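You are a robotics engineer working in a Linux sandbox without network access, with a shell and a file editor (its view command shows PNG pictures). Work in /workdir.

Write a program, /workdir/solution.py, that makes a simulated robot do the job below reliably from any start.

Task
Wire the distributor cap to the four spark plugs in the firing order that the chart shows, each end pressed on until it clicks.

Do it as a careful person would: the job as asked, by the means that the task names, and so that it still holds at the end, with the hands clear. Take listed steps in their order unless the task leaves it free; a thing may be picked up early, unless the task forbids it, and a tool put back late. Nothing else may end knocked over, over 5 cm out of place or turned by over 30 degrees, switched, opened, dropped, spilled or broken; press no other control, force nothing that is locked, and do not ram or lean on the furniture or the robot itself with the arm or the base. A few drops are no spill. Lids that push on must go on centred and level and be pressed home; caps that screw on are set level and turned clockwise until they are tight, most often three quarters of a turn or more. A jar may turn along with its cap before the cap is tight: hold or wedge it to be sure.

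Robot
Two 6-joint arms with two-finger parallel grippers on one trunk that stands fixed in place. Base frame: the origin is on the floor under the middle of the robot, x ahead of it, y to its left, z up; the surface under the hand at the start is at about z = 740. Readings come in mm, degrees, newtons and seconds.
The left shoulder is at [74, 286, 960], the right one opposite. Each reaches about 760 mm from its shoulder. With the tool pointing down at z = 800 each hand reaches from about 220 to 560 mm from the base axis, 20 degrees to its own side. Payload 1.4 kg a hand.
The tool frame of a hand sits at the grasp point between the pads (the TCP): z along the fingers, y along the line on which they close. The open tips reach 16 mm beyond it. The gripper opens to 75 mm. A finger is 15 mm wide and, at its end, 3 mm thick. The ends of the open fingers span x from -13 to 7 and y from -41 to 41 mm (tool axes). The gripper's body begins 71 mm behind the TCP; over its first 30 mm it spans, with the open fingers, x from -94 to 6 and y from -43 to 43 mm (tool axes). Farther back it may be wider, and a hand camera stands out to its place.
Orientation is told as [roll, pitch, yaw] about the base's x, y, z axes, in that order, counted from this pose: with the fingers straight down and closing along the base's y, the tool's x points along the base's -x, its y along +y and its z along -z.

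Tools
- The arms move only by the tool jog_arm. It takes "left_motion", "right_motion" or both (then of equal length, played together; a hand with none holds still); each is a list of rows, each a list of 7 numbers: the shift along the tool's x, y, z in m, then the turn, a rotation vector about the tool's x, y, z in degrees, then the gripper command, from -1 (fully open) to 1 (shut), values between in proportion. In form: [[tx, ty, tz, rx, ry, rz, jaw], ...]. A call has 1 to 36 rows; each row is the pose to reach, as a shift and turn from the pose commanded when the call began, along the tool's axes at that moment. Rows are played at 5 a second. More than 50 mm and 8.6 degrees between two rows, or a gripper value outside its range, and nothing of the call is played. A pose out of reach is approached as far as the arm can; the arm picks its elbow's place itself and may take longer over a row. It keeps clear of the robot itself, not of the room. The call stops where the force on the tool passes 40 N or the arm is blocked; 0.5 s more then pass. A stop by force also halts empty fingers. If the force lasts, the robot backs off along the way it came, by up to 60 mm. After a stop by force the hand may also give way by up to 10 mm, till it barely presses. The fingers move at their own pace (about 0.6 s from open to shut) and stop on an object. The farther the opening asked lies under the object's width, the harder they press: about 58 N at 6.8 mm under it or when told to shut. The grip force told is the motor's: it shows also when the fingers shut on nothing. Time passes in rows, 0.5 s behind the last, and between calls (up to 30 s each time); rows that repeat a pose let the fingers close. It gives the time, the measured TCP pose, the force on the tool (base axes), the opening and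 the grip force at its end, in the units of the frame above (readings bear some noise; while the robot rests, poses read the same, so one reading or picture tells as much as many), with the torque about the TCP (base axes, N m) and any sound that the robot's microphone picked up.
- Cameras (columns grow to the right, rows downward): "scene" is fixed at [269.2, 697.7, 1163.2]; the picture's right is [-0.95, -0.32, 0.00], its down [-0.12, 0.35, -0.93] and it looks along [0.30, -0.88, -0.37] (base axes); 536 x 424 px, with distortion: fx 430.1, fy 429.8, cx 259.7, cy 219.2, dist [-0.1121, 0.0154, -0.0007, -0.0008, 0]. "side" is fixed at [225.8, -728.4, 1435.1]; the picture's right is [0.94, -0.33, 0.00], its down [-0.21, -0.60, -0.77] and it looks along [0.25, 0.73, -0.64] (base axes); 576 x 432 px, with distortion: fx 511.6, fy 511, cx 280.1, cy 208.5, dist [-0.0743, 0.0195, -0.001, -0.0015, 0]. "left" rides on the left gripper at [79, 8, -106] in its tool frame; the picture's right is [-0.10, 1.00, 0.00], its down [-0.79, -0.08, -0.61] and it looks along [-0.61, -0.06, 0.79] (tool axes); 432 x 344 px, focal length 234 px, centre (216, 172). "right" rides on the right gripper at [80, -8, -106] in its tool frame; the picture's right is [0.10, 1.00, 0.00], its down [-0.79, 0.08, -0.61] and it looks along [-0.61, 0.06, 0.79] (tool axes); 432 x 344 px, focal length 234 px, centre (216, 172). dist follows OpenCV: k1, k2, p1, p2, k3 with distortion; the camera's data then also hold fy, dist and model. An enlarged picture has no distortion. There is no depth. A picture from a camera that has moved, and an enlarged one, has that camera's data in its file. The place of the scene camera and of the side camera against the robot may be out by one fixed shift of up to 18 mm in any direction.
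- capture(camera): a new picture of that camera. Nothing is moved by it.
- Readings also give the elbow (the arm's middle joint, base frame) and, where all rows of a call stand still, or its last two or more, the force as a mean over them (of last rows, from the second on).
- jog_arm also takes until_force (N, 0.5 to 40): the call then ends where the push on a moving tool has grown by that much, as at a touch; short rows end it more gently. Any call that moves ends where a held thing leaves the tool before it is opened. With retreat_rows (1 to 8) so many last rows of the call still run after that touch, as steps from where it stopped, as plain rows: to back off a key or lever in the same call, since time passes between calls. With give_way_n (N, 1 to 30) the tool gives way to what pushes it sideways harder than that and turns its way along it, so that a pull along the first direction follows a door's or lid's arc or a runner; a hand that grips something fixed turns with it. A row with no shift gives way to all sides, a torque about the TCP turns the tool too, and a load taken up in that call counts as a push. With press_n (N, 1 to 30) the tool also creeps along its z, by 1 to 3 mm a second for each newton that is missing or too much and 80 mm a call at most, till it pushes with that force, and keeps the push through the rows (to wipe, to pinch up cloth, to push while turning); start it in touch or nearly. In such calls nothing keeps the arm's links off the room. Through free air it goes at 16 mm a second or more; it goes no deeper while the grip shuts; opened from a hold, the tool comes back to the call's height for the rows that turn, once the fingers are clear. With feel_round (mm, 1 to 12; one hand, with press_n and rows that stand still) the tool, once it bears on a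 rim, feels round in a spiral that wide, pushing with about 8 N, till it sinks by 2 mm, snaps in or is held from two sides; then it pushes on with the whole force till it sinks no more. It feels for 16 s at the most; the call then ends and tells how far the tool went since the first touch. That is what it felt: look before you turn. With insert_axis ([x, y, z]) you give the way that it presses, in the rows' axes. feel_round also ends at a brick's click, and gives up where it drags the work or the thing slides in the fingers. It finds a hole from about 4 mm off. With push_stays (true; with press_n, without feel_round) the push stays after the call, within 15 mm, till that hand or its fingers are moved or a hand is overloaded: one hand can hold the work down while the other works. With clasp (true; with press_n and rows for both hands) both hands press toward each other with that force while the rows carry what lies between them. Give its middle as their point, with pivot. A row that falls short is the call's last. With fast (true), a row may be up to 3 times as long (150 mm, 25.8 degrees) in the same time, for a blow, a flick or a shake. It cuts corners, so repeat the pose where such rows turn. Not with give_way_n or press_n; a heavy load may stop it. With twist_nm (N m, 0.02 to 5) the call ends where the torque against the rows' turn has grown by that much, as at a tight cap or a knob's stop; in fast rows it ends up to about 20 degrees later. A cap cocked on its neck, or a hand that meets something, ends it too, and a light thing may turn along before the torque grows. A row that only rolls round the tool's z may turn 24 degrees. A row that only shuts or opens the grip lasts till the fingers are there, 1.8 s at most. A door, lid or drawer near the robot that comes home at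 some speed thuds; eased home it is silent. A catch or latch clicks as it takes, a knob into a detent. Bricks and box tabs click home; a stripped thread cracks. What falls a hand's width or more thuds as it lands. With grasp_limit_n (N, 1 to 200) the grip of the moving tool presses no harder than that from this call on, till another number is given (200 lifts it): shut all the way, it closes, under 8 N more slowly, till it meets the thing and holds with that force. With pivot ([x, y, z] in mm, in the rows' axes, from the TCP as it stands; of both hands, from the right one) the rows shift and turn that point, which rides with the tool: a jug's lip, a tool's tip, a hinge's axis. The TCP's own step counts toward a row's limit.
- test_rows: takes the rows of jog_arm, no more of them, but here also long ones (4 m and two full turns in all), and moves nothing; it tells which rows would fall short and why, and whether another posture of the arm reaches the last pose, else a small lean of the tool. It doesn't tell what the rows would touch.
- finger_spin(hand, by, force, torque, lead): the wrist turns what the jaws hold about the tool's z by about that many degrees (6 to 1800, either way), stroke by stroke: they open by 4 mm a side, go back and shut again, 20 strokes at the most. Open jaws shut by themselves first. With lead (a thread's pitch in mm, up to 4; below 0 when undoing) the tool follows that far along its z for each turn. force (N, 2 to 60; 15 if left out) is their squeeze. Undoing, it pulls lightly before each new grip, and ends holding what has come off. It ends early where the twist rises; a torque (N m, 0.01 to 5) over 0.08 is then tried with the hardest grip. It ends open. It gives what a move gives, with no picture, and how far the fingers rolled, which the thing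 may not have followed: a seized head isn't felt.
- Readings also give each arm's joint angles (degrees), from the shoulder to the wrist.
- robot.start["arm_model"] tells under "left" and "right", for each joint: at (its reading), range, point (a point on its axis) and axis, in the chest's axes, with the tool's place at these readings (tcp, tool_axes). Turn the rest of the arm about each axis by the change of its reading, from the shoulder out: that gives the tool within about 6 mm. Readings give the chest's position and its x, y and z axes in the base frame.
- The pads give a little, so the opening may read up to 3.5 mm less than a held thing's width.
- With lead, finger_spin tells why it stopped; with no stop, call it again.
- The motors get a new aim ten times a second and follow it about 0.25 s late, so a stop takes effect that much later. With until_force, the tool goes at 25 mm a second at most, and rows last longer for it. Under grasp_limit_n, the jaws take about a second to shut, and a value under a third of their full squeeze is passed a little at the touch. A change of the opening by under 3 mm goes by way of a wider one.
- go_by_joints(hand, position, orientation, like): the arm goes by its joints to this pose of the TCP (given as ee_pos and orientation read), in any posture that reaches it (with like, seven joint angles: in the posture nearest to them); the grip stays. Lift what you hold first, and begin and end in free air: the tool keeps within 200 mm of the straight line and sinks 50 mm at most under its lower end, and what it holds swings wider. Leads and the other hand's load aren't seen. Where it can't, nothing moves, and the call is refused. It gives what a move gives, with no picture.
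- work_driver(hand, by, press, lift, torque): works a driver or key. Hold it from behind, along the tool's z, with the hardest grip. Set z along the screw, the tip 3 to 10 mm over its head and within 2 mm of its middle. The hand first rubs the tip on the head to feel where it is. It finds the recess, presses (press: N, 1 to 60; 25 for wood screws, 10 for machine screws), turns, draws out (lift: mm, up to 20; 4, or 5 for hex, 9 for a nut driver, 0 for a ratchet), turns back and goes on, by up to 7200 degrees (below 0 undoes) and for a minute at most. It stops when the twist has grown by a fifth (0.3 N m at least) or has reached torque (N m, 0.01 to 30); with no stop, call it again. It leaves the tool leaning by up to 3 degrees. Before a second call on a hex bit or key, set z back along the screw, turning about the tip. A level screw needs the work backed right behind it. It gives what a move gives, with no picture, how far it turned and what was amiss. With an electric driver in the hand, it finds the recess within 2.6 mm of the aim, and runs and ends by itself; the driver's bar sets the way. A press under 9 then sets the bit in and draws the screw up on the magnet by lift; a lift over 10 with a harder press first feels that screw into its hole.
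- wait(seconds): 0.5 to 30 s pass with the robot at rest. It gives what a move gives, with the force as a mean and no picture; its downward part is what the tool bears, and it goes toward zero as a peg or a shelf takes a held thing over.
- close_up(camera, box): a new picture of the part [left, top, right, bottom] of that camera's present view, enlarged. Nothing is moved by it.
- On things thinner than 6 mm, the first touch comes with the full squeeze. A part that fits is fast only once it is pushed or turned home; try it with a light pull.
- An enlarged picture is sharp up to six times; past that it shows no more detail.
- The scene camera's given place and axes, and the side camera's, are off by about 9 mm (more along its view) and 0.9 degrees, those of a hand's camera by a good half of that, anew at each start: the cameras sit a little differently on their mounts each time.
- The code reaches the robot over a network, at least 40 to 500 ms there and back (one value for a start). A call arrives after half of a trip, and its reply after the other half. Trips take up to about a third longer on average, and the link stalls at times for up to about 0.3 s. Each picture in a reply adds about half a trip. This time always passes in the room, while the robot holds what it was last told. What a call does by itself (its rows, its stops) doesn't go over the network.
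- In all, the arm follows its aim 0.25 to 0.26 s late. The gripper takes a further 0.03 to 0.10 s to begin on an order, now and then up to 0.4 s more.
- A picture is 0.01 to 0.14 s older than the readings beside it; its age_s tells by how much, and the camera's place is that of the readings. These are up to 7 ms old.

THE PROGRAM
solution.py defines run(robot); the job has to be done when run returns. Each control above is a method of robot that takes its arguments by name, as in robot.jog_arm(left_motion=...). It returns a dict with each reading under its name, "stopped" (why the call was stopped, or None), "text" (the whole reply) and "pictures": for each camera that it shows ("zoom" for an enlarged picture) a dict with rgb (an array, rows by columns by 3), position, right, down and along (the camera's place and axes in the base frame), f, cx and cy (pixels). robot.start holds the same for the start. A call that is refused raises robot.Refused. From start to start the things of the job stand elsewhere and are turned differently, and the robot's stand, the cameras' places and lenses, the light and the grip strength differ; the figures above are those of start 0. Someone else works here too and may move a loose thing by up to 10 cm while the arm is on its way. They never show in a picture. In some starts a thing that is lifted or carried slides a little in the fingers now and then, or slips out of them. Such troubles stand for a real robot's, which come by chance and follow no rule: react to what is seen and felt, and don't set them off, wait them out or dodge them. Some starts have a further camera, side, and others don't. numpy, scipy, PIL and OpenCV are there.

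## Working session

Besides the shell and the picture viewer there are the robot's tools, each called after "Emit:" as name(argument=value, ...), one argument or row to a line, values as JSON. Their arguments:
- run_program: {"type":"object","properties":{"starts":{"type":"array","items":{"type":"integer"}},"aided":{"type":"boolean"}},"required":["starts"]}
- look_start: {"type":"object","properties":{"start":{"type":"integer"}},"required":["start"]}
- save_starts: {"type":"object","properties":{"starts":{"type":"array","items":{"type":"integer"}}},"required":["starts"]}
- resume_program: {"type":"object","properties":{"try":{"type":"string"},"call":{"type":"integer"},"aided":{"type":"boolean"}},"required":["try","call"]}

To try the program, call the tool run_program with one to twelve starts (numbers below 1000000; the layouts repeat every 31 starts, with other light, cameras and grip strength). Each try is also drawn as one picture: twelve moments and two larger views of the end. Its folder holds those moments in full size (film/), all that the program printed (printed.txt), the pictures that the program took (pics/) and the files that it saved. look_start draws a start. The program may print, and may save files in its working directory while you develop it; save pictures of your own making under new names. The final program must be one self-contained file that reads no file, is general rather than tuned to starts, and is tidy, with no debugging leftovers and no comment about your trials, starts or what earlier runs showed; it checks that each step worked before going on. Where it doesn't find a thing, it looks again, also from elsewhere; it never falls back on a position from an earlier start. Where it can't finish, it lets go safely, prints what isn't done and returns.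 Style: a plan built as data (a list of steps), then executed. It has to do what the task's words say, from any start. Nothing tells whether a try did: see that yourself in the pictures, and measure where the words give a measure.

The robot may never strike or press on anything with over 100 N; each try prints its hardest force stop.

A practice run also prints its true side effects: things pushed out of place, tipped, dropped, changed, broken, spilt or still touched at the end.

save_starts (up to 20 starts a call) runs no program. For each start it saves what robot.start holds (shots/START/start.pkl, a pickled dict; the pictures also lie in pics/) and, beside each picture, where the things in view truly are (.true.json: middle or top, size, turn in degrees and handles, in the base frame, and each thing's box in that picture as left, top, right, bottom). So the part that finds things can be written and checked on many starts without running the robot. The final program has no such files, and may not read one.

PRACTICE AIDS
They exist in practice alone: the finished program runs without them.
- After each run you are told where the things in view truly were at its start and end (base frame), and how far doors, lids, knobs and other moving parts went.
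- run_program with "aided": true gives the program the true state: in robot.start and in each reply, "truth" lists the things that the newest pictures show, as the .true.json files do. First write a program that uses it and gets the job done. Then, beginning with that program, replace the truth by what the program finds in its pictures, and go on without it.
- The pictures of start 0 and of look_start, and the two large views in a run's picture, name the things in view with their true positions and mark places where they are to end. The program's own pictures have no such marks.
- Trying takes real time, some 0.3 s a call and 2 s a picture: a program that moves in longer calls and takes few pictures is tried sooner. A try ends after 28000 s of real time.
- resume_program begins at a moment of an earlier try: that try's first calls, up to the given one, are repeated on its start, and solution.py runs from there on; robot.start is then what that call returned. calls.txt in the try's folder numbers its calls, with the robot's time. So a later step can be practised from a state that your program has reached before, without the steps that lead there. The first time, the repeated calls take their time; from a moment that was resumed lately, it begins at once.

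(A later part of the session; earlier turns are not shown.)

```bash
cd /workdir; cat dev/src/e_plan.py
```

```text
# ---------------------------------------------------------------- finding room to move

# In the tool's frame: the held end and the way to the lead's other leg.
# Then by how much the middle and the axis of the hanging end were seen to differ from what HANG tells.
Hold = namedtuple("Hold", "kind end beside miss", defaults=[np.zeros((2, 3))])
# For tilts of a held end: how far ahead and how far down the other end hangs, and its own tilt.
HANG = np.array([[0, 2, 25, 3], [18, 30, 35, 14], [38, 54, 65, 21], [64, 65, 115, 28], [91, 70, 167, 36]])
LONGEST_SPAN = 220
# The usual and the greatest slant at which an end is taken in the air.
AIR_SLANTS = {"black": (74, 80), "orange": (66, 69)}
# The robot's crossbeam and the arms' feet on it, in the base frame.
BODY = [((-400, -450, 795), (175, 450, 848)), ((-400, -450, 848), (120, 450, 1000))]
# Balls (x, y, z, radius) in the tool's frame that fill a finger, from its inner face, and the rest of a hand.
FINGER_BALLS = [(-3, 2, 8, 8), (-6, 2, -12, 12), (-13, 2, -34, 17), (-14, 2, -58, 20), (-46, 2, -58, 18)]
HAND_BALLS = [(x, side * y, z, r) for side in (1, -1) for x, y, z, r in ((-72, 22, -88, 23), (-16, 22, -88, 23), (-85, 34, -80, 12))]
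HAND_BALLS += [(-44, 0, -125, 38), (-44, 0, -166, 42), (40, 0, -112, 14)]
HOUSING = ((-94, -43, -200), (6, 43, -71))


def grip(slant, height=MIDDLE[2]):
    """The tool's pose in an end's frame: the fingers come along its x, `slant` degrees off its length."""
    return frame(turn(Y_AXIS, 180 - slant), height * UP)


def back(distance):
    return shift((0, 0, -distance))


def centred(end):
    """An end's pose in the tool's frame once the fingers have shut on it."""
    return end_pose(place(end, MIDDLE) * [1, 0, 1], unit(end[:3, 2] * [1, 0, 1]), UP)


def level(held):
    """The level frame at an end's middle whose x is the way that the end leans."""
    return frame(turn(UP, heading(held[..., :3, 2])), place(held, MIDDLE))


def hanging_end(tool, hold):
    """The middle and the axis of the free end of a lead that hangs from a tool."""
    held, beside = tool @ hold.end, rotate(tool, hold.beside)
    far, low, lean = (np.interp(angle_between(held[..., :3, 2], UP), HANG[:, 0], column)[..., None] for column in HANG.T[1:])
    middle = place(level(held), far * X_AXIS - low * UP + hold.miss[0]) + 41 * beside
    return middle, unit(rotate(level(held), turn(Y_AXIS, lean[..., 0]) @ UP + hold.miss[1]) + 0.1 * beside)


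def leg(middle, axis):
    """Points on the cable as it leaves an end and sags."""
    runs = np.arange(20.0, 141, 20)[:, None]
    middle, axis = middle[..., None, :], axis[..., None, :]
    return middle + (23 + runs) * axis - 0.003 * runs ** 2 * (UP - axis[..., 2:] * axis)


def grip_in_air(middle, axis, bearing, slant):
    return end_pose(middle, axis, turn(UP, bearing) @ X_AXIS) @ grip(slant, 22)


def minimise(cost, mean, spread, rounds=9, count=160):
    """Random search that narrows down on the lowest cost; `cost` takes many trials at once."""
    chance, best = np.random.default_rng(0), np.array(mean, float)
    for _ in range(rounds):
        trials = np.vstack([best, mean + spread * chance.standard_normal((count, len(best)))])
        costs = cost(trials)
        elite = trials[np.argsort(costs)[:count // 8]]
        best, mean, spread = elite[0], elite.mean(0), 0.3 * np.asarray(spread) + 0.7 * elite.std(0)
    return best


def distance_to(boxes, points):
    """Distance from points to the nearest of some boxes; below zero inside one."""
    boxes, points = np.array(boxes, float), points[..., None, :]
    out = np.maximum(boxes[:, 0] - points, points - boxes[:, 1])
    return (length(np.maximum(out, 0)) + np.minimum(out.max(-1), 0)).min(-1)


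class Mover:
    """Knows what the hands hold and what stands on the board, and finds ways and places that keep clear."""

    def __init__(self, rig):
        self.rig, self.holds, self.wired = rig, {}, []

    def balls(self, hand, angles, opening=None):
        """The tool's pose, and centres and radii of balls that fill the forearm, the hand and the end in it."""
        tool, joints, _ = self.rig.chains[hand].forward(angles)
        half = 9 if hand in self.holds else (opening or self.rig.openings[hand]) / 2
        own = [(x, side * (half + y), z, r) for side in (1, -1) for x, y, z, r in FINGER_BALLS]
        own += HAND_BALLS + [(79, 8 * SIDE[hand], -106, 18)]
        if hand in self.holds:
            own += [(*place(self.holds[hand].end, z * UP), 10) for z in (6, 50)]
        own = np.array(own)
        forearm = joints[..., 3:4, :] + np.linspace(0, 1, 4)[:, None] * (joints[..., 2:3, :] - joints[..., 3:4, :])
        return tool, np.concatenate([forearm, place(tool[..., None, :, :], own[:, :3])], -2), np.r_[[45] * 4, own[:, 3]]

    def distance(self, points, solids=SOLIDS):
        """Distance from points to the things on and by the table, the leads that are set included."""
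        board = self.rig.board()
        arches = [np.array([TOWERS[cylinder], PLUGS[cylinder]]) for cylinder in self.wired]
        boxes = solids + [((*arch.min(0) - 15, 0), (*arch.max(0) + 15, ARCH_HEIGHT)) for arch in arches]
        return np.minimum(distance_to(boxes, place(inverse(board), points)), distance_to([BENCH], points - board[:3, 3]))

    def body_gap(self, hand, aim):
        """How far a commanded posture keeps from the robot's own body."""
        _, centres, radii = self.balls(hand, aim)
        return (distance_to(BODY, centres) - radii)[..., 4:].min(-1)

    def freedom(self, hand, angles):
        """Degrees to the nearest joint limit, or mm to the robot's body if those are fewer."""
        aim, (low, high) = self.rig.aim(hand, angles), self.rig.chains[hand].limits.T
        return np.minimum(np.minimum(aim - low, high - aim).min(-1), self.body_gap(hand, aim))

    def posture(self, hand, tool):
        """The joint angles for a tool pose, and by how many mm they fall short of it."""
        chain = self.rig.chains[hand]
        angles = chain.solve(tool)
        return angles, length((chain.forward(angles)[0] - tool)[..., :3, 3])

    def leeway(self, hand, tool):
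        """The arm's freedom at a tool pose; below zero where the pose is out of reach."""
        angles, short = self.posture(hand, tool)
        return np.where(short > 0.5, -short, self.freedom(hand, angles))

    def first_in_reach(self, hand, tools, enough=2):
        """The first of some tool poses that leaves enough leeway, else the one that leaves most."""
        return tools[np.minimum(self.leeway(hand, np.array(tools)), enough).argmax()]

    def force_for(self, hand, tool, push):
        """A force that presses down with `push`, and ahead no more than is needed to aim clear of the robot's body.

        Also tells how far the aim then keeps from that body.
        """
        forces = np.arange(13)[:, None] * (turn(UP, -20 * SIDE[hand]) @ X_AXIS) - push * UP
        gaps = self.body_gap(hand, self.rig.aim(hand, self.posture(hand, tool)[0][..., None, :], forces))
        return forces[np.minimum(gaps, 5).argmax(-1)], gaps.max(-1)

    def margins(self, postures, taking=False):
        """How well postures of the two arms keep clear, in several respects; from 1 on, all is well."""
        found, bodies = [], {hand: self.balls(hand, angles) for hand, angles in postures.items()}
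        for hand, (tool, centres, radii) in bodies.items():
            found += [self.freedom(hand, postures[hand]) / 10, (self.distance(centres) - radii).min(-1) / 25]
            if list(self.holds) == [hand]:
                held, (middle, axis) = tool @ self.holds[hand].end, hanging_end(tool, self.holds[hand])
                cable = np.concatenate([leg(place(held, MIDDLE), held[..., :3, 2]), leg(middle, axis)], -2)
                free_tool, free_centres, free_radii = bodies[OTHER[hand]]
                near = cable[..., :7, :] if taking else np.concatenate([cable, middle[..., None, :]], -2)
                found += [(self.distance(middle) - 28) / 25, (distance_to(BODY, middle) - 28) / 25,
                          distance_to([HOUSING], place(inverse(free_tool)[..., None, :, :], cable)).min(-1) / 35,
                          (length(near[..., None, :] - free_centres[..., None, :, :]) - free_radii).min((-1, -2)) / 35]
        (tool, centres, radii), (other_tool, other_centres, other_radii) = bodies.values()
        gaps = length(centres[..., None, :] - other_centres[..., None, :, :]) - radii[:, None] - other_radii
        found.append(gaps.min((-1, -2)) / 25)
        if len(self.holds) == 2:
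            found.append(1 + (LONGEST_SPAN - length((tool - other_tool)[..., :3, 3])) / 20)
        return np.stack(np.broadcast_arrays(*found), -1)

    def travel(self, goals, pace=36.0):
        """Takes tools to poses by their joints, swerving as far as is needed to keep clear."""
        starts = {hand: self.rig.angles(hand) for hand in HANDS}
        ends = {**starts, **{hand: self.posture(hand, goal)[0] for hand, goal in goals.items()}}
        wanted = np.minimum(np.minimum(self.margins(starts), self.margins(ends)), 1)

        def postures(swerves, shares):
            shares, by = shares[:, None], dict(zip(goals, np.split(swerves, len(goals), -1)))
            return {hand: starts[hand] + shares * (ends[hand] - starts[hand]) + 4 * shares * (1 - shares) * by[hand][..., None, :]
                    if hand in goals else starts[hand] for hand in HANDS}

        def cost(swerves):
            lack = np.maximum(wanted - self.margins(postures(swerves, np.linspace(0, 1, 12)[1:-1])), 0)
            return (lack ** 2).sum((-1, -2)) + (swerves ** 2).sum(-1) / 60 ** 2

        swerve = np.zeros(6 * len(goals))
        if cost(swerve) > 0.05:
            swerve = minimise(cost, swerve, 15, count=100)

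        def way(hand, shares):
            return self.rig.chains[hand].forward(postures(swerve, shares)[hand])[0]

        self.rig.follow({hand: partial(way, hand) for hand in goals}, pace)

    def meeting(self, holder, usual, leniency, near=None):
        """How to hold a lead so that the other hand can take its hanging end; also the two tools' poses for that.

        A meeting is the held end's x, y and z over the board, its tilt, the holder's bearing, the angle from that
        to the taker's bearing, and the taker's slant. It keeps as close as it can to `usual`, in that angle with
        the given `leniency`, and closer still to `near`.
        """
        taker, hold = OTHER[holder], self.holds[holder]
        steepest = AIR_SLANTS[OTHER[hold.kind]][1]

        def poses(meetings):
            axes = turn(UP, meetings[..., 4]) @ turn(Y_AXIS, meetings[..., 3])
            tool = frame(axes, place(self.rig.board(), meetings[..., :3])) @ shift(-MIDDLE) @ inverse(hold.end)
            return tool, grip_in_air(*hanging_end(tool, hold), meetings[..., 4] + meetings[..., 5], meetings[..., 6])

        def cost(meetings):
            tool, taking = poses(meetings)
            held, held_short = self.posture(holder, tool)
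            taken, taken_short = self.posture(taker, np.array([taking, taking @ back(50), taking @ back(110)]))
            margins = self.margins({holder: held, taker: taken}, taking=True)
            lack = np.maximum(1.1 - margins, 0) + 4 * np.maximum(0.6 - margins, 0)
            habit = (((meetings - usual) / (150, 600, 250, 30, 250, leniency, 15)) ** 2).sum(-1)
            stay = 0 if near is None else (((meetings - near) / (60, 60, 60, 12, 40, 100, 50)) ** 2).sum(-1)
            return (lack ** 2).sum((0, -1)) + held_short + taken_short.sum(0) + habit + stay + np.maximum(meetings[..., 6] - steepest, 0)

        spread = np.array([40, 70, 35, 10, 25, 25, 3.0])
        best = minimise(cost, usual, spread, 12) if near is None else minimise(cost, near, spread / 3)
        return (best, *poses(best))
```

```bash
cd /workdir; sed -n 1,270p dev/src/f_job.py
```

```text
# ---------------------------------------------------------------- the job

# Which hand sets an end of a cylinder's lead; the usual, least and greatest bearing of its fingers;
# and how far from the post it comes down, so as to miss the leads that are set.
Stance = namedtuple("Stance", "hand usual least greatest away")
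STANCES = {1: {"black": Stance("right", 68, 40, 100, (0, 0)), "orange": Stance("left", -26, -76, 10, (0, 0))},
           3: {"black": Stance("left", -72, -100, -50, (10, 40)), "orange": Stance("right", 20, -10, 76, (-35, -10))},
           4: {"black": Stance("left", -86, -110, -50, (0, 0)), "orange": Stance("right", 20, -10, 80, (-35, -10))},
           2: {"black": Stance("right", 86, 50, 110, (0, -20)), "orange": Stance("left", -22, -48, 10, (-50, -5))}}
# Where a left hand looks at the board from: a place in the board's frame, pitch and yaw.
OUTLOOKS = [((-210, 130, 230), -10, -15), ((-170, 110, 190), -5, -45), ((-170, 70, 200), -45, -35)]
# Where a left hand looks for leads from, round by round: x, y from the cap, z and pitch.
SURVEYS = [[(260, 240, 980, 5), (400, 240, 980, 5)], [(250, 170, 1030, 10), (480, 260, 980, -10), (320, 320, 980, 5)]]
# Where each hand usually holds a lead out to the other, in the board's frame.
MEETINGS = {"left": (-195, 270, 280), "right": (-195, 60, 280)}
# Attempt by attempt: the held end's tilt, the angle between the hands' bearings, and the leniency in that angle.
VARIANTS = [(52, 100, 170), (72, 45, 20), (52, 160, 20), (36, 100, 50), (88, 20, 20), (65, 185, 20)]
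CARRY_HEIGHT = 280
PASSING_GAP = {"black": 35, "orange": 70}
HELD_WIDTHS = (12, 19.5)
HANDY_SLANTS = {"black": (50, 86), "orange": (50, 74)}
ENTERED_DEPTH = {"black": 2.8, "orange": 4}
TILT_DOUBT = {"black": 8, "orange": 4}
MOST_TROUBLES = 15


def lying(end):
    """An end's frame turned about its axis so that its x points down."""
    return end_pose(place(end, MIDDLE), end[:3, 2])


def apart(end, other):
    return length(place(end, MIDDLE) - place(other, MIDDLE))


def handy(hold):
    """Whether an end is held so that it can be set upright on its post."""
    slant, height = angle_between(hold.end[:3, 2], -UP), inverse(hold.end)[2, 3]
    least, greatest = HANDY_SLANTS[hold.kind]
    return hold.end[0, 2] < 0 and least < slant < greatest and 12 < height < 36


class Job:
    """The steps of the job. Each checks its result and raises Trouble if it is amiss; each can be repeated."""

    def __init__(self, robot):
        self.rig = Rig(robot)
        self.mover = Mover(self.rig)
        self.holds, self.wired = self.mover.holds, self.mover.wired
        self.boards = {}            # the board's pose as each hand saw it last
        self.bearings = {}
        self.ways = {}              # the way by which each hand has gone down to the board
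        self.failed_picks = []      # ends that could not be picked up
        self.failed_takes = 0

    def resting(self, hand):
        return tool_pose((290, 300 * SIDE[hand], 1010))

    def rest(self, hands=HANDS):
        self.mover.travel({hand: self.resting(hand) for hand in hands})

    def find_the_board(self):
        """Finds the board roughly by the fixed cameras, then exactly by each hand, which also calibrates it."""
        rig = self.rig
        fixed = [name for name in rig.robot.start["pictures"] if name not in HANDS]
        for cameras in (fixed, HANDS):
            pictures = [rig.call("capture", camera=name)["pictures"][name] for name in cameras]
            rough, score = find_board([View(picture, balance=white_balance(picture["rgb"])) for picture in pictures])
            rig.forget(*rough)
            if score > 0.3:
                break
        else:
            raise Trouble("no camera shows the board")
        for hand in HANDS:
            rig.sight_fingers(hand, rig.look(hand))
        self.rest()
        for hand in HANDS[::-1]:
            seen = 0
            for at, pitch, yaw in OUTLOOKS:
                outlook = rig.board() @ tool_pose(np.multiply(at, (1, SIDE[hand], 1)), pitch, SIDE[hand] * yaw)
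                if self.mover.leeway(hand, outlook) > 1:
                    self.mover.travel({hand: outlook})
                    seen += rig.sight_board(hand, [rig.look(hand)]) is not None
            self.rest([hand])
            if not seen:
                raise Trouble(f"the {hand} hand did not see the board")

    # ---- picking a lead up

    def survey(self, places):
        """The ends that lie about, as (kind, pose, how plainly it is seen)."""
        found, cap_y = [], self.rig.board()[1, 3]
        for x, y, z, pitch in places:
            self.mover.travel({hand: self.mover.first_in_reach(hand, [
                tool_pose((x - 20 * k, cap_y + SIDE[hand] * (y - 8 * k), z), pitch - 5 * k) for k in range(6)]) for hand in HANDS})
            for hand in HANDS:
                view = self.rig.look(hand)
                found += [(kind, *end) for kind in KINDS for end in self.lying_ends(view, kind)]
        return found

    def loose(self, view, kind, end):
        """Whether what a view shows of an end is not one that is on its post already."""
        posts = [place(self.rig.board(), post_top(cylinder, kind) + 10 * UP) for cylinder in self.wired]
        return all(angle_between(place(end, MIDDLE) - view.pose[:3, 3], post - view.pose[:3, 3]) > 4 for post in posts)

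    def lying_ends(self, view, kind):
        fits = [locate(ENDS[kind], view, end, doubt_of(end, view, 3, 6, 6))
                for end in spot_lying(view, kind) if self.loose(view, kind, end)]
        return [(lying(end), support) for end, support in fits if support > 0.55]

    def grip_on_table(self, hand, end):
        """The best way for a hand to grip a lying end, as its cost and the tool's pose in the end's frame."""
        slants = np.array([62, 70, 78, 90, 105, 118])
        grips = np.array([grip(slant) @ frame(turn(UP, spin)) for spin in (0, 180) for slant in slants])
        tools = shift(np.array([0, 30, 60])[:, None, None] * UP) @ end @ grips
        _, centres, radii = self.mover.balls(hand, self.mover.posture(hand, tools)[0], 45)
        gaps = (self.mover.distance(centres, SOLIDS[2:]) - radii).min((0, -1))
        lack = 6 * np.maximum(3 - self.mover.leeway(hand, tools).min(0), 0) + np.maximum(8 - gaps, 0)
        costs = np.r_[0, 0.8, 2.5, 5, 6.5, 8, slants / 10 + 4] + lack
        return costs.min(), grips[costs.argmin()]

    def effort(self, cylinder, kind, end, support):
        """How hard it would be to lift a cylinder's lead by this end."""
        hand = STANCES[cylinder][kind].hand
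        across = max(-SIDE[hand] * place(inverse(self.rig.board()) @ end, MIDDLE)[1], 0)
        tried = sum(apart(end, other) < 25 for other in self.failed_picks)
        return self.grip_on_table(hand, end)[0] + 3 * (kind == "black") + across / 20 + 4 * tried + 20 * max(0.7 - support, 0)

    def choose_end(self, cylinder):
        """The end to lift: plainly seen, easy to grip, and of a lead that would be no easier for a later cylinder."""
        later, ends = FIRING_ORDER[FIRING_ORDER.index(cylinder) + 1:], []
        for places in SURVEYS:
            ends += self.survey(places)
            efforts = [self.effort(cylinder, *seen) for seen in ends]
            if min(efforts, default=np.inf) < 15:
                break
        if min(efforts, default=np.inf) > 45:
            raise Trouble("no loose lead was found within reach")

        def put_off(kind, end):
            lead = [seen for seen in ends if apart(seen[1], end) < (15 if seen[0] == kind else 60)]
            return min([self.effort(number, *seen) for number in later for seen in lead] + [12])

        scores = [effort - 0.6 * put_off(kind, end) for effort, (kind, end, _) in zip(efforts, ends)]
        return ends[np.argmin(scores)][:2]

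    def pick_up(self, cylinder):
        if self.holds:
            return
        rig = self.rig
        kind, end = self.choose_end(cylinder)
        hand = STANCES[cylinder][kind].hand
        self.failed_picks.append(end)
        rig.openings[hand] = OPENING
        tool = end @ self.grip_on_table(hand, end)[1]
        above = self.mover.first_in_reach(hand, [shift(rise * UP) @ tool for rise in (110, 90, 70)])
        self.mover.travel({hand: above, OTHER[hand]: self.resting(OTHER[hand])})
        view = rig.look(hand)
        ends = [seen for seen, _ in self.lying_ends(view, kind) if apart(seen, end) < 40]
        if not ends:
            raise Trouble(f"the {kind} end is no longer where it was seen")
        end = min(ends, key=partial(apart, end))
        cost, hold = self.grip_on_table(hand, end)
        if cost > 30:
            raise Trouble(f"there is no room to grip the {kind} end")
        left, right = room_beside(view, end)
        rig.openings[hand] = left + right
        hold = shift((-5.5, (left - right) / 2, 0)) @ hold
        rig.move({hand: shift(35 * UP) @ end @ hold}, within=3)
        end = self.look_closely(hand, kind, end)
        rig.move({hand: shift(10 * UP) @ end @ hold}, within=1.5)
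        rig.move({hand: end @ hold}, pace=8, touching=True)
        self.shut_on(hand, kind, end, np.cross(end[:3, 2], UP) * (1 if kind == "black" else -1))
        self.failed_picks.pop()
        self.lift(hand)

    def look_closely(self, hand, kind, end):
        """Finds an end anew near its last place, or a little farther off if it has moved."""
        def near(guess):
            view = self.rig.zoom(hand, place(guess, MIDDLE), 2.3)
            return locate(ENDS[kind], view, guess, doubt_of(guess, view, 6, 10, TILT_DOUBT[kind]))

        fits, middle = [near(end)], place(end, MIDDLE)
        if fits[0][1] < 0.65:
            view = self.rig.look(hand)
            spots = spot_lying(view, kind) if middle[2] < TABLE + 40 else spot_hanging(view, kind, middle)
            fits += [near(spotted) for spotted in spots if apart(spotted, end) < 45]
        end, support = max(fits, key=lambda found: found[1])
        if support < 0.5:
            raise Trouble(f"the {kind} end is not seen well from close by")
        return lying(end)

    def shut_on(self, hand, kind, end, beside):
        to_tool = inverse(self.rig.tool(hand))
        self.rig.set_jaws({hand: 0})
        self.holds[hand] = Hold(kind, centred(to_tool @ end), rotate(to_tool, beside))
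        self.check_holds()

    def lost(self):
        return [hand for hand in self.holds if not HELD_WIDTHS[0] < self.rig.width(hand) < HELD_WIDTHS[1]]

    def check_holds(self):
        for hand in self.lost():
            raise Trouble(f"the {hand} hand does not hold the {self.holds[hand].kind} end")

    def lift(self, hand):
        """Lifts a lying end and tips it up, so that the lead leaves the table without being dragged."""
        rig, held = self.rig, self.holds[hand].end
        end = rig.tool(hand) @ held
        ahead = unit(end[:3, 2] * [1, 1, 0])
        rig.move({hand: self.mover.first_in_reach(hand, [shift(70 * UP + far * ahead) @ rig.tool(hand) for far in (15, 0)])}, pace=20)
        ends = [frame(turn(np.cross(ahead, UP), tip) @ end[:3, :3], end[:3, 3] + 230 * UP + far * ahead)
                for tip in (45, 30, 15, 0) for far in (70, 35, 0)]
        rig.move({hand: self.mover.first_in_reach(hand, ends @ inverse(held), 5)}, pace=25)
        self.check_holds()

    # ---- getting an end into each hand

    def share(self, cylinder):
        """The free hand takes the hanging end; a hand whose grip is unfit for the board takes its end anew."""
        for _ in range(4):
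            awkward = [hand for hand, hold in self.holds.items() if not handy(hold)]
            if len(self.holds) == 2 and not awkward:
                return
            if len(self.holds) == 2:
                self.open_and_leave(awkward[:1])
            self.failed_takes += 1
            self.take_hanging_end(*self.holds, VARIANTS[(self.failed_takes - 1) % len(VARIANTS)])
            self.failed_takes = 0
        raise Trouble("the lead was not gripped well")

    def present(self, holder, variant):
        """Holds the lead out to the free hand; returns the hanging end and the bearing and slant to take it at."""
        rig, taker, hold = self.rig, OTHER[holder], self.holds[holder]._replace(miss=np.zeros((2, 3)))
        tilt, angle, leniency = variant
        usual = np.r_[MEETINGS[holder], tilt, np.array([-0.65, 1]) * SIDE[holder] * angle, AIR_SLANTS[OTHER[hold.kind]][0]]
        self.holds[holder], rig.openings[taker] = hold, 55
        meeting, holding, taking = self.mover.meeting(holder, usual, leniency)
        for _ in range(3):
            self.mover.travel({holder: holding, taker: taking @ back(110)}, pace=30)
            rig.call("wait", seconds=1.2)
            self.check_holds()
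            end, tool = self.find_hanging_end(holder), rig.tool(holder)
            miss = np.array([place(end, MIDDLE), end[:3, 2]]) - hanging_end(tool, hold)
            self.holds[holder] = hold._replace(miss=miss @ level(tool @ hold.end)[:3, :3])
            before = meeting
            meeting, holding, taking = self.mover.meeting(holder, usual, leniency, before)
            if length(meeting[:5] - before[:5]) < 15:
                break
        return end, (meeting[4] + meeting[5], meeting[6])

    def take_hanging_end(self, holder, variant):
        rig, taker, kind = self.rig, OTHER[holder], OTHER[self.holds[holder].kind]
        end, approach = self.present(holder, variant)
        rig.openings[taker] = 44
        for distance in (80, 40, 0, 0, 0):
            rig.move({taker: grip_in_air(place(end, MIDDLE), end[:3, 2], *approach) @ back(distance)}, pace=18)
            end = self.look_closely(taker, kind, end)
            if (np.abs(place(inverse(rig.tool(taker)) @ end, MIDDLE)) < (5, 11, 4)).all():
                break
        else:
            raise Trouble(f"the hanging {kind} end did not come between the fingers")
        across = np.cross(end[:3, 2], (rig.tool(holder) - end)[:3, 3])
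        self.shut_on(taker, kind, end, unit(np.cross(across, end[:3, 2])))

    def find_hanging_end(self, holder):
        """The pose of the hanging end, from both hands' cameras or, failing that, from one."""
        tool, hold = self.rig.tool(holder), self.holds[holder]
        kind, expected, sightings = OTHER[hold.kind], hanging_end(tool, hold)[0], []
        for hand in HANDS:
```

```bash
cd /workdir; sed -n 270,520p dev/src/f_job.py
```

```text
        for hand in HANDS:
            view = self.rig.look(hand)
            fits = [locate(ENDS[kind], view, end, doubt_of(end, view, 4, 30, 10))
                    for end in spot_hanging(view, kind, expected) if self.loose(view, kind, end)]
            sightings.append([(view.pose[:3, 3], end, support) for end, support in fits
                              if support > 0.4 and length(place(end, MIDDLE) - expected) < 130])
        pairs = [(one[2] + other[2], *triangulate(*one[:2], *other[:2])) for one in sightings[0] for other in sightings[1]]
        pairs = [(support - miss / 30, end) for support, end, miss in pairs if miss < 25]
        if pairs:
            return max(pairs, key=lambda pair: pair[0])[1]
        eye, end, support = max(sum(sightings, []), key=lambda sighting: sighting[2], default=(None, None, 0))
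        if support < 0.55:
            raise Trouble(f"the hanging {kind} end was not seen")
        normal = unit(np.cross(place(end, MIDDLE) - eye, end[:3, 2]))
        axis = hanging_end(tool, hold._replace(miss=np.zeros((2, 3))))[1]
        return end_pose(place(end, MIDDLE), unit(axis - normal * dot(normal, axis)))

    def open_and_leave(self, hands):
        rig = self.rig
        for hand in hands:
            self.holds.pop(hand, None)
        rig.set_jaws(dict.fromkeys(hands, 34))
        if any(rig.width(hand) < 24 for hand in hands):
            rig.set_jaws(dict.fromkeys(hands, 40))
        rig.move({hand: self.mover.first_in_reach(hand, [rig.tool(hand) @ back(far) for far in (50, 44, 38, 32)])
                  for hand in hands}, pace=18, touching=True)

    # ---- setting its ends

    def over_post(self, cylinder, kind, gap, aside=(0, 0)):
        """The tool's pose that holds an end upright, `gap` mm over its post and `aside` from it in the end's axes."""
        hand = STANCES[cylinder][kind].hand
        post = self.boards.get(hand, self.rig.board()) @ frame(turn(UP, self.bearings[kind]), post_top(cylinder, kind))
        return post @ shift((*aside, gap)) @ inverse(self.holds[hand].end)

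    def tip(self, cylinder, kind):
        """Where a held end's tip is, from the top of its post and in the axes of `over_post`."""
        hand = STANCES[cylinder][kind].hand
        held = self.holds[hand].end
        return (inverse(self.over_post(cylinder, kind, 0) @ held) @ self.rig.tool(hand) @ held)[:3, 3]

    def way_down(self, cylinder, kind):
        """Tool poses that lead down beside the leads that are set, and then in over the post."""
        away = shift(rotate(self.rig.board(), (*STANCES[cylinder][kind].away, 0)))
        high, low = (self.over_post(cylinder, kind, gap) for gap in (CARRY_HEIGHT - POST_TOP[kind], PASSING_GAP[kind]))
        return [away @ high, away @ low, low]

    def choose_bearing(self, cylinder, kind):
        """Turns a hand's stance so that the arm has room to move and to press."""
        hand, usual, least, greatest, _ = STANCES[cylinder][kind]
        self.bearings[kind] = bearings = np.arange(least, greatest + 1, 2)
        tools = np.array([*self.way_down(cylinder, kind), self.over_post(cylinder, kind, -SEATED_DEPTH[kind])])
        forces, gaps = self.mover.force_for(hand, tools[-1], 22)
        room = np.minimum(self.mover.leeway(hand, tools).min(0), 10) + np.minimum(gaps, 5)
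        self.bearings[kind] = bearings[np.argmax(room - 1.5 * length(forces[:, :2]) - np.abs(bearings - usual) / 8)]

    def carry(self, cylinder):
        self.boards.clear()
        for kind in KINDS:
            self.choose_bearing(cylinder, kind)
        ways = {stance.hand: self.way_down(cylinder, kind) for kind, stance in STANCES[cylinder].items()}
        self.mover.travel({hand: way[0] for hand, way in ways.items()}, pace=28)
        self.check_holds()
        self.ways = ways
        for stage in (1, 2):
            self.rig.move({hand: way[stage] for hand, way in ways.items()}, pace=22)
        self.rig.move({stance.hand: self.over_post(cylinder, kind, 25) for kind, stance in STANCES[cylinder].items()}, pace=18)
        self.check_holds()

    def line_up(self, cylinder, kind):
        """Measures the board and the held end in the same pictures."""
        rig, hand = self.rig, STANCES[cylinder][kind].hand
        hold = self.holds[hand]
        views = [rig.look(hand), rig.zoom(hand, place(rig.tool(hand) @ hold.end, (0, 0, 12)), 2.2)]
        board = rig.sight_board(hand, views, self.wired)
        if board is not None:
            self.boards[hand] = board
        if hand not in self.boards:
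            raise Trouble("the board was not recognised from close by")
        end, support = locate(HELD_ENDS[kind], views[1], rig.tool(hand) @ hold.end, scatter_of(4, 0.8, 3, 2.5, 7, 0.01))
        if support < 0.3:
            raise Trouble(f"the {kind} end is not seen in the {hand} hand")
        self.holds[hand] = hold._replace(end=inverse(rig.tool(hand)) @ end)
        if not handy(self.holds[hand]):
            raise Trouble(f"the {kind} end sits badly in the {hand} hand")

    def on_post(self, cylinder, kind, least, most):
        """Whether a held end is in line with its post and has gone onto it by between `least` and `most`."""
        tip = self.tip(cylinder, kind)
        return length(tip[:2]) < 5.5 and least < -tip[2] < most

    def enter(self, cylinder, kind):
        """Lowers an end until it has sunk onto its post; where it rests on the rim, tries a little aside."""
        rig, hand = self.rig, STANCES[cylinder][kind].hand
        gaps, pushes = np.array([(3, 0), (2, 0), (1, 0), (0, 0.5), (-2, 1), (-4, 2), (-5, 3), (-6, 4), (-6, 4), (-6, 4)]).T
        for aside in ((0, 0), (0, 0), (2.5, 0), (-2.5, 0), (5, 0), (-5, 0)):
            rig.move({hand: self.over_post(cylinder, kind, 6, aside)}, pace=8, within=3)
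            self.line_up(cylinder, kind)
            if length(self.tip(cylinder, kind)[:2] - aside) > 4:
                continue
            path = np.array([self.over_post(cylinder, kind, gap, aside) for gap in gaps])
            rig.play({hand: path}, -pushes[:, None] * UP, touching=True)
            self.check_holds()
            if self.on_post(cylinder, kind, ENTERED_DEPTH[kind], SEATED_DEPTH[kind] + 2):
                return
        raise Trouble(f"the {kind} end did not find its post")

    def press(self, cylinder, kind):
        """Presses an end until it clicks; one that was not heard must be home and hold against a light pull."""
        rig, hand, depth = self.rig, STANCES[cylinder][kind].hand, SEATED_DEPTH[kind]
        if not self.on_post(cylinder, kind, 1, depth + 2):
            self.enter(cylinder, kind)
        home = self.over_post(cylinder, kind, -depth, self.tip(cylinder, kind)[:2])
        for push in (19, 24, 29):
            forces = np.array([0.5, 1, 1, 1])[:, None] * self.mover.force_for(hand, home, push)[0]
            heard = rig.play({hand: np.array([home] * 4)}, forces, touching=True)
            heard += rig.play({hand: np.array([home] * 2)}, touching=True)
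            if "snap" in heard:
                return
        rig.play({hand: np.array([home] * 4)}, 4 * UP, touching=True)
        if not self.on_post(cylinder, kind, depth - 2.5, depth + 2.5):
            raise Trouble(f"the {kind} end did not click")
        rig.play({hand: np.array([home] * 2)}, touching=True)

    def let_go(self, cylinder):
        if cylinder not in self.wired:
            self.wired.append(cylinder)
            self.open_and_leave(HANDS)
        self.withdraw()

    def withdraw(self):
        """Takes the hands up from the board the way they came; empty ones keep back from the posts."""
        ways, self.ways = self.ways, {}
        for stage in (2, 1, 0) if ways else ():
            goals = {hand: way[stage] if hand in self.holds else self.mover.first_in_reach(hand, [way[stage] @ back(far) for far in (40, 20, 0)])
                     for hand, way in ways.items()}
            self.rig.move(goals, pace=25, touching=True)

    def rise(self, hands, height):
        """Takes hands straight up to a height over the table, or as far as they reach."""
        rig, shares = self.rig, np.array([1, 0.8, 0.6, 0.4, 0.2])[:, None]
        rig.move({hand: self.mover.first_in_reach(hand, shift(shares * max(TABLE + height - rig.tool(hand)[2, 3], 0) * UP) @ rig.tool(hand), 0)
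                  for hand in hands}, pace=25, touching=True)

    # ---- when something goes wrong

    def pull_off(self, hand):
        """Draws a held end up off its post, no harder than is needed."""
        rig, hold = self.rig, self.holds[hand]
        tool = rig.tool(hand)
        for pull in (5, 10, 15, 20, 25):
            if (rig.tool(hand) @ hold.end)[2, 3] > rig.board()[2, 3] + POST_TOP[hold.kind] + 2:
                return
            rig.play({hand: np.array([tool] * 4)}, pull * UP, touching=True)

    def recover(self):
        """Opens hands that have lost their end, and brings the lead and the hands back into free air."""
        rig, lost = self.rig, self.lost()
        for hand in lost:
            del self.holds[hand]
        if lost:
            rig.set_jaws(dict.fromkeys(lost, 45))
        if self.ways:
            for hand in self.holds:
                self.pull_off(hand)
            self.withdraw()
        if len(self.holds) == 1:
            free = OTHER[next(iter(self.holds))]
            rig.move({free: self.mover.first_in_reach(free, [rig.tool(free) @ back(far) for far in (70, 50, 30, 0)])}, pace=20, touching=True)
        self.rise(HANDS, 360 if len(self.holds) == 1 else 230)
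        if self.holds and self.failed_takes >= len(VARIANTS):
            self.lay_down()

    def lay_down(self):
        """Puts a held lead back on the table beside the board."""
        rig, hand = self.rig, next(iter(self.holds))
        if OTHER[hand] in self.holds:
            self.open_and_leave([OTHER[hand]])
        held, self.failed_takes = self.holds[hand].end, 0
        ends = end_pose(place(rig.board(), (-130, 230 * SIDE[hand], 15)), turn(UP, [0, 30, -30, 60, -60]) @ X_AXIS)
        down = self.mover.first_in_reach(hand, ends @ inverse(held))
        self.mover.travel({hand: shift(200 * UP) @ down, OTHER[hand]: self.resting(OTHER[hand])})
        rig.move({hand: down}, pace=20, touching=True)
        self.failed_picks.append(down @ held)
        self.open_and_leave([hand])
        self.rise([hand], 230)

    def give_up(self):
        """Lays a held lead down, lets go and takes the hands away, as far as each of these can be done."""
        with suppress(Trouble):
            self.recover()
        with suppress(Trouble):
            if self.holds:
                self.lay_down()
        with suppress(Trouble):
            self.holds.clear()
            self.rig.set_jaws(dict.fromkeys(HANDS, OPENING))
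            self.rest()


Step = namedtuple("Step", "action cylinder kind", defaults=[None, None])


def make_plan():
    """The job as a list of steps."""
    plan = [Step("find_the_board")]
    for cylinder in FIRING_ORDER:
        plan += [Step(action, cylinder) for action in ("pick_up", "share", "carry")]
        plan += [Step(action, cylinder, kind) for action in ("line_up", "enter", "press") for kind in KINDS]
        plan += [Step("let_go", cylinder)]
    return plan + [Step("rest")]


def execute(job, plan):
    """Does the steps in turn. After trouble it goes back to the first step for that cylinder."""
    at, upset, troubles = 0, False, Counter()
    while at < len(plan):
        step = plan[at]
        try:
            if upset:
                job.recover()
            getattr(job, step.action)(*(argument for argument in step[1:] if argument))
            at, upset = at + 1, False
        except Trouble as trouble:
            print(" ".join(str(part) for part in step if part) + f": {trouble}")
            upset, troubles[step.cylinder] = True, troubles[step.cylinder] + 1
            if troubles[step.cylinder] > MOST_TROUBLES:
                raise
            while at and step.cylinder and step.action != "let_go" and plan[at - 1].cylinder == step.cylinder:
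                at -= 1


def run(robot):
    job = Job(robot)
    try:
        execute(job, make_plan())
    except Trouble:
        job.give_up()
    missing = [str(cylinder) for cylinder in FIRING_ORDER if cylinder not in job.wired]
    print("Not wired: cylinder " + ", ".join(missing) if missing else "All four leads are on.")
```

```bash
cd /workdir; cat solution.py; cat dev/harness.py dev/ed.py dev/st.py dev/fake.py dev/t26.py; ls; ls -d */ | head -50
```

```text
import sys; sys.path.insert(0,'/workdir/dev')
import harness
def run(robot): harness.main(robot,snap=('let_go',),fail=[(1,'orange'),(2,'orange')])
import sys;sys.path.insert(0,'/workdir/dev')
from dbg import *
import traceback,os,shutil
SRC=open('/workdir/dev/sol.py').read()
G={'rob':None,'rig':None,'quiet':False,'n':0}
def n(): return len(G['rob'].log)-1
def live(): return len(G['rob'].log)>=len(G['rob'].old)-G.get('back',0)
def say(*a): note(f'[{n()}]',*a)
def pic(tag,im):
    if live(): G['n']+=1;cv2.imwrite(f'd{n():03d}_{G["n"]:03d}_{tag}.jpg',im[:,:,::-1],[1,88])
def wrap(obj,name):
    def deco(f):
        old=getattr(obj,name)
        setattr(obj,name,lambda *a,**k:f(old,*a,**k))
    return deco
last={};CASES=[]
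@wrap(Rig,'view')
def _(old,rig,hand,picture):
    v=old(rig,hand,picture);v.call=n();v.hand=hand;return v
@wrap(sol,'fit')
def _(old,*a,**k):
    r=old(*a,**k);last['fit']=r;return r
@wrap(sol,'minimise')
def _(old,cost,mean,*a,**k):
    t=time.process_time();r=old(cost,mean,*a,**k);say('  minimise',r.round(),'cost',round(float(cost(np.array(mean,float)[None])[0]),2),'->',round(float(cost(r[None])[0]),2),f'{time.process_time()-t:.1f}s');return r
def truth(kind=None):
    for _,_,r in G['rob'].log[::-1]:
        if 'truth' in r: return r['truth']
    return []
@wrap(sol,'locate')
def _(old,shape,view,guess,scatter,*a,**k):
    res=E,su=old(shape,view,guess,scatter,*a,**k);views=[view]
    who=sys._getframe(2).f_code.co_name
    if who=='<listcomp>':who=sys._getframe(3).f_code.co_name
    if who=='near':who='look_closely'
    if who!='lying_ends':
        rig=G['rig'];kind=next(k for k in KINDS if shape in(ENDS[k],HELD_ENDS[k]))
        CASES.append(dict(who=who,kind=kind,views=[(v.call,v.hand,v.pose.copy(),rig.balances[v.hand]) for v in views],guess=guess,found=E,support=su,tool=rig.tool(views[0].hand),board=rig.board()))
        say('  locate',who,round(su,2),'step',step_of(inverse(guess@shift(MIDDLE))@E@shift(MIDDLE)),'at',place(E,MIDDLE),'axis',E[:3,2].round(2).tolist())
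        if live():pic(who,draw(views[-1],shape,E,1))
    return res
@wrap(Rig,'sight')
def _(old,rig,hand,views,shape,*a,**k):
    r=old(rig,hand,views,shape,*a,**k);say('  sight',hand,type(shape).__name__,r is not None,round(last['fit'][2],2),last['fit'][0])
    if live() and isinstance(shape,Shape):pic('board',draw(views[-1],shape,r if r is not None else rig.board(),1))
    return r
@wrap(Rig,'call')
def _(old,rig,name,**k):
    G['rig']=rig;r=old(rig,name,**k)
    m=re.search(r'out of reach.*?\(row (\d+): (.*?); short by ([\d.]+) mm',r.get('text',''))
    if m:say('  !! short',m.groups(),{a:len(b) for a,b in k.items()})
    if r.get('stopped') or r.get('heard'):say('  !!',r.get('stopped'),'| heard',r.get('heard'),'| w',r.get('left_width'),r.get('right_width'))
    return r
def true_off(cyl,kind):
    rig=G['rig'];p=place(rig.board(),post_top(cyl,kind))
    T=[t for t in truth() if t['name'].startswith(kind)]
    if not T:return None
    t=min(T,key=lambda t:length(np.array(t['centre'])-p-10*UP));return t['centre'],t['tilt']
@wrap(Job,'line_up')
def _(old,job,cyl,kind,*a,**k):
    try: return old(job,cyl,kind,*a,**k)
    finally:
        h=STANCES[cyl][kind][0];H=job.holds[h].end
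        say('  held',place(H,MIDDLE),'slant',round(angle_between(H[:3,2],-UP)),'tip',job.tip(cyl,kind),'true',true_off(cyl,kind),'bearing',job.bearings[kind])
@wrap(sol,'find_board')
def _(old,views):
    r=old(views);say('  rough',r[0],round(r[1],2));return r
@wrap(Mover,'force_for')
def _(old,m,hand,tool,push):
    r=old(m,hand,tool,push)
    if r[0].ndim==1:say('  force',r[0],round(float(r[1])))
    return r
@wrap(Job,'tip')
def _(old,job,cyl,kind):
    r=old(job,cyl,kind)
    if sys._getframe(2).f_code.co_name!='_':say('  tip',r)
    return r
@wrap(Job,'choose_end')
def _(old,job,cyl):
    r=old(job,cyl);h=STANCES[cyl][r[0]].hand;say('  chose',h,r[0],place(inverse(job.rig.board())@r[1],MIDDLE),'heading',round(heading(r[1][:3,2])),'cost',round(job.grip_on_table(h,r[1])[0],1));return r
@wrap(Job,'lying_ends')
def _(old,job,view,kind):
    r=old(job,view,kind);say('  ends',kind,[(place(inverse(job.rig.board())@e,MIDDLE).round().tolist(),round(float(s),2)) for e,s in r]);return r
@wrap(sol,'room_beside')
def _(old,view,end):
    r=old(view,end);say('  room',np.array(r));return r
@wrap(sol,'triangulate')
def _(old,*a):
    r=old(*a);say('  tri',place(r[0],MIDDLE),r[0][:3,2].round(2).tolist(),'tilt',round(angle_between(r[0][:3,2],UP)),'miss',round(r[1],1));return r
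@wrap(Job,'find_hanging_end')
def _(old,job,holder):
    m,a=hanging_end(job.rig.tool(holder),job.holds[holder]);say('  expect',m,a.round(2).tolist(),'true',[(t['name'][0],t['centre'],t['tilt']) for t in truth() if 'end' in t['name'] and t['centre'][2]>900])
    r=old(job,holder);say('  found',place(r,MIDDLE),r[:3,2].round(2).tolist());return r
@wrap(Job,'press')
def _(old,job,cyl,kind):
    r=old(job,cyl,kind);say('  SEATED',kind,job.tip(cyl,kind))
    if (cyl,kind) in G.get('fail',[]):G['fail'].remove((cyl,kind));raise Trouble('forced')
    return r
@wrap(Job,'shut_on')
def _(old,job,hand,kind,end,*a):
    say('  shut',hand,kind,'middle in tool',place(inverse(job.rig.tool(hand))@end,MIDDLE))
    try: return old(job,hand,kind,end,*a)
    finally: say('  width',job.rig.width(hand),'slant',round(angle_between(job.holds[hand].end[:3,2],-UP)))
def step_wrap(name):
    @wrap(Job,name)
    def _(old,job,*a):
        if sys._getframe(2).f_code.co_name not in('execute','run'): return old(job,*a)
        say('==',name,a,'t',job.rig.reading['time'])
        try: r=old(job,*a)
        except Trouble as e:
            say('TROUBLE',name,a,e)
            raise
        if name=='find_the_board':say('  board',job.rig.state[:4])
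        if name in G.get('snap',()) and live() and G['rob']._r is not None:
            P=G['rob']._r.start['pictures'];c='side' if 'side' in P else 'scene'
            pic('after_'+name,G['rob']._r.capture(camera=c)['pictures'][c]['rgb'])
        return r
for s in {p[0] for p in make_plan()}|{'recover','give_up'}:step_wrap(s)
def main(robot,run=None,upto=0,snap=(),fail=()):
    G['fail']=list(fail)
    rob=G['rob']=Tap(robot,run,upto);G['snap']=snap
    open('sol_used.txt','w').write(SRC)
    try: sol.run(rob)
    except StopIteration: pass
    except Exception: note(traceback.format_exc());print(traceback.format_exc()[-900:])
    finally:
        say('END t',G['rig'].reading['time']);rob.dump();pickle.dump(CASES,open('cases.pkl','wb'))
A,B,C,D,P,F=['/workdir/dev/src/'+n+'.py' for n in('a_head','b_vision','c_models','d_robot','e_plan','f_job')]
H='/workdir/dev/harness.py'
def sub(f,a,b):
    s=open(f).read();assert s.count(a)>=1,(f,a);open(f,'w').write(s.replace(a,b))
def cut(f,a,b,new):
    s=open(f).read();i=s.index(a);j=s.index(b,i+1) if b else len(s);open(f,'w').write(s[:i]+new+s[j:])
import sys,re,glob
# st.py RUNGLOB step-regex line-regex [only-trouble]
for f in sorted(glob.glob(f'/workdir/runs/{sys.argv[1]}/notes.txt')):
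    blocks=re.split(r'\n(?=\[\d+\] ==)',open(f).read());out=[]
    for b in blocks:
        L=b.split('\n')
        if not re.search(sys.argv[2],L[0]) or len(L)<2:continue
        if len(sys.argv)>4 and ('TROUBLE' in b)!=(sys.argv[4]=='1'):continue
        out+=[re.sub(r' +',' ',l).replace('[ ','[').replace('. ',' ').replace('.]',']').replace('.0,',',').replace('.0]',']')[:170] for l in L if l==L[0] or re.search(sys.argv[3],l)]
    if out:print('#####',f.split('/')[-2]);print('\n'.join(out))
# dry run on a fake robot that moves exactly and shows the start pictures
import sys;sys.path.insert(0,'/workdir/dev')
from dbg import *
d=pickle.load(open('/workdir/shots/0/start.pkl','rb'))
V=False
class R:
    Refused=KeyError;start=d
    def __init__(s):s.r=dict(d)
    def wait(s,**k):return s.r
    def jog_arm(s,**k):
        r=dict(s.r)
        for h in HANDS:
            if h+'_motion' in k:
                rows=np.array(k[h+'_motion']);assert len(rows)<=36
                P=[np.eye(4)]+[nudge(x[:6]*([1000]*3+[1]*3)) for x in rows]
                st=np.array([step_of(inverse(a)@b) for a,b in zip(P,P[1:])]);assert length(st[:,:3]).max()<50 and length(st[:,3:]).max()<8.6,st
                ro,pi,ya=r[h+'_orientation'];T=tool_pose(r[h+'_ee_pos'],pi,ya,ro)@P[-1]
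                r[h+'_ee_pos']=T[:3,3].tolist();r[h+'_orientation']=Rotation.from_matrix(T[:3,:3]@np.diag([-1.,1,-1])).as_euler('xyz',degrees=True).tolist()
                r[h+'_width']=max(16,(1-rows[-1,6])*37.5)
        if V:print('   rows',len(rows),[(np.round(r[h+'_ee_pos']).tolist(),np.round(r[h+'_orientation']).tolist()) for h in HANDS])
        r['stopped']=None;r['text']='';r['heard']='snap';s.r=r;return r
om=sol.minimise
def mm(cost,mean,*a,**k):
    t=time.time();r=om(cost,mean,*a,**k)
    if len(r)==7 or V:print('  min',r.round(),round(cost(r[None])[0],2),round(time.time()-t,1))
    return r
sol.minimise=mm
Job.look_closely=lambda s,h,k,e:e
Job.find_hanging_end=lambda s,h:end_pose(*hanging_end(s.rig.tool(h),s.holds[h]))
if __name__=='__main__':
 for wired,cyl,h,kind in (([],1,'left','orange'),([],1,'right','black'),([1],3,'right','orange'),([1,3],4,'left','black'),([1,3,4],2,'right','black'),([1,3,4],2,'left','orange')):
  for bx,by in ((554,-61),(440,-60),(495,-180)):
    print(wired,h,kind,bx,by)
    job=Job(R());rig=job.rig;rig.forget(bx,by,0);job.rest();job.wired+=wired
    end=end_pose(np.array([max(bx-250,250),by+SIDE[h]*220,749.]),turn(UP,10)@X_AXIS);c,g=job.grip_on_table(h,end);print('  grip',c)
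    job.mover.travel({h:shift(110*UP)@end@g});rig.move({h:end@g});job.shut_on(h,kind,end,np.cross(end[:3,2],UP)*(1 if kind=="black" else -1));job.lift(h)
    if '-v' in sys.argv:
        for v in VARIANTS[1:]:job.present(h,v)
    job.share(cyl);job.carry(cyl);print('  ',job.bearings,{x:job.mover.leeway(x,np.array(w)) for x,w in job.ways.items()},[job.mover.force_for(STANCES[cyl][k].hand,job.over_post(cyl,k,-SEATED_DEPTH[k]),19) for k in KINDS])
    if by!=-180:
        for k in KINDS:rig.move({STANCES[cyl][k].hand:job.over_post(cyl,k,-6)});job.press(cyl,k)
        job.let_go(cyl)
    else: job.give_up()
import sys,glob,re;sys.path.insert(0,'/workdir/dev')
from dbg import *
C=[];rng=np.random.default_rng(0)
for run in [r.split('/')[-1] for r in sorted(glob.glob('/workdir/runs/'+sys.argv[1]))]:
    for c in cases(run):
        if c['who']=='look_closely' and c['kind']==sys.argv[2] and c['support']>=0.3 and (c['support']<0.8 or rng.random()<.3):C.append(c)
R=[];ims=[];lab=[]
for c in C:
    v=c['views'][-1];g=c['guess'] if c['support']<0.8 else c['found']
    E,su=locate(ENDS[c['kind']],v,g,doubt_of(g,v,6,10,TILT_DOUBT[c['kind']]))
    R.append([c['support'],su,length(place(E,MIDDLE)-place(c['found'],MIDDLE))]);c['new']=(E,su)
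R=np.array(R);print(len(R),'old',np.percentile(R[:,0],[3,10,25,50]).round(2).tolist(),'new',np.percentile(R[:,1],[3,10,25,50]).round(2).tolist(),'moved (good)',np.percentile(R[R[:,0]>.8,2],[50,90,100]))
for c in sorted(C,key=lambda c:c['new'][1])[:20]:
    ims.append(cv2.resize(draw(c['views'][-1],ENDS[c['kind']],c['new'][0],1),(360,287)));lab.append(f"{c['run'][1:3]}/{c['run'][9:]}:{c['calls'][-1]} {c['new'][1]:.2f}")
save('/workdir/view/a.png',mont(ims,5,lab))
dev
pics
runs
shots
solution.py
start0
view
dev/
pics/
runs/
shots/
start0/
view/
```

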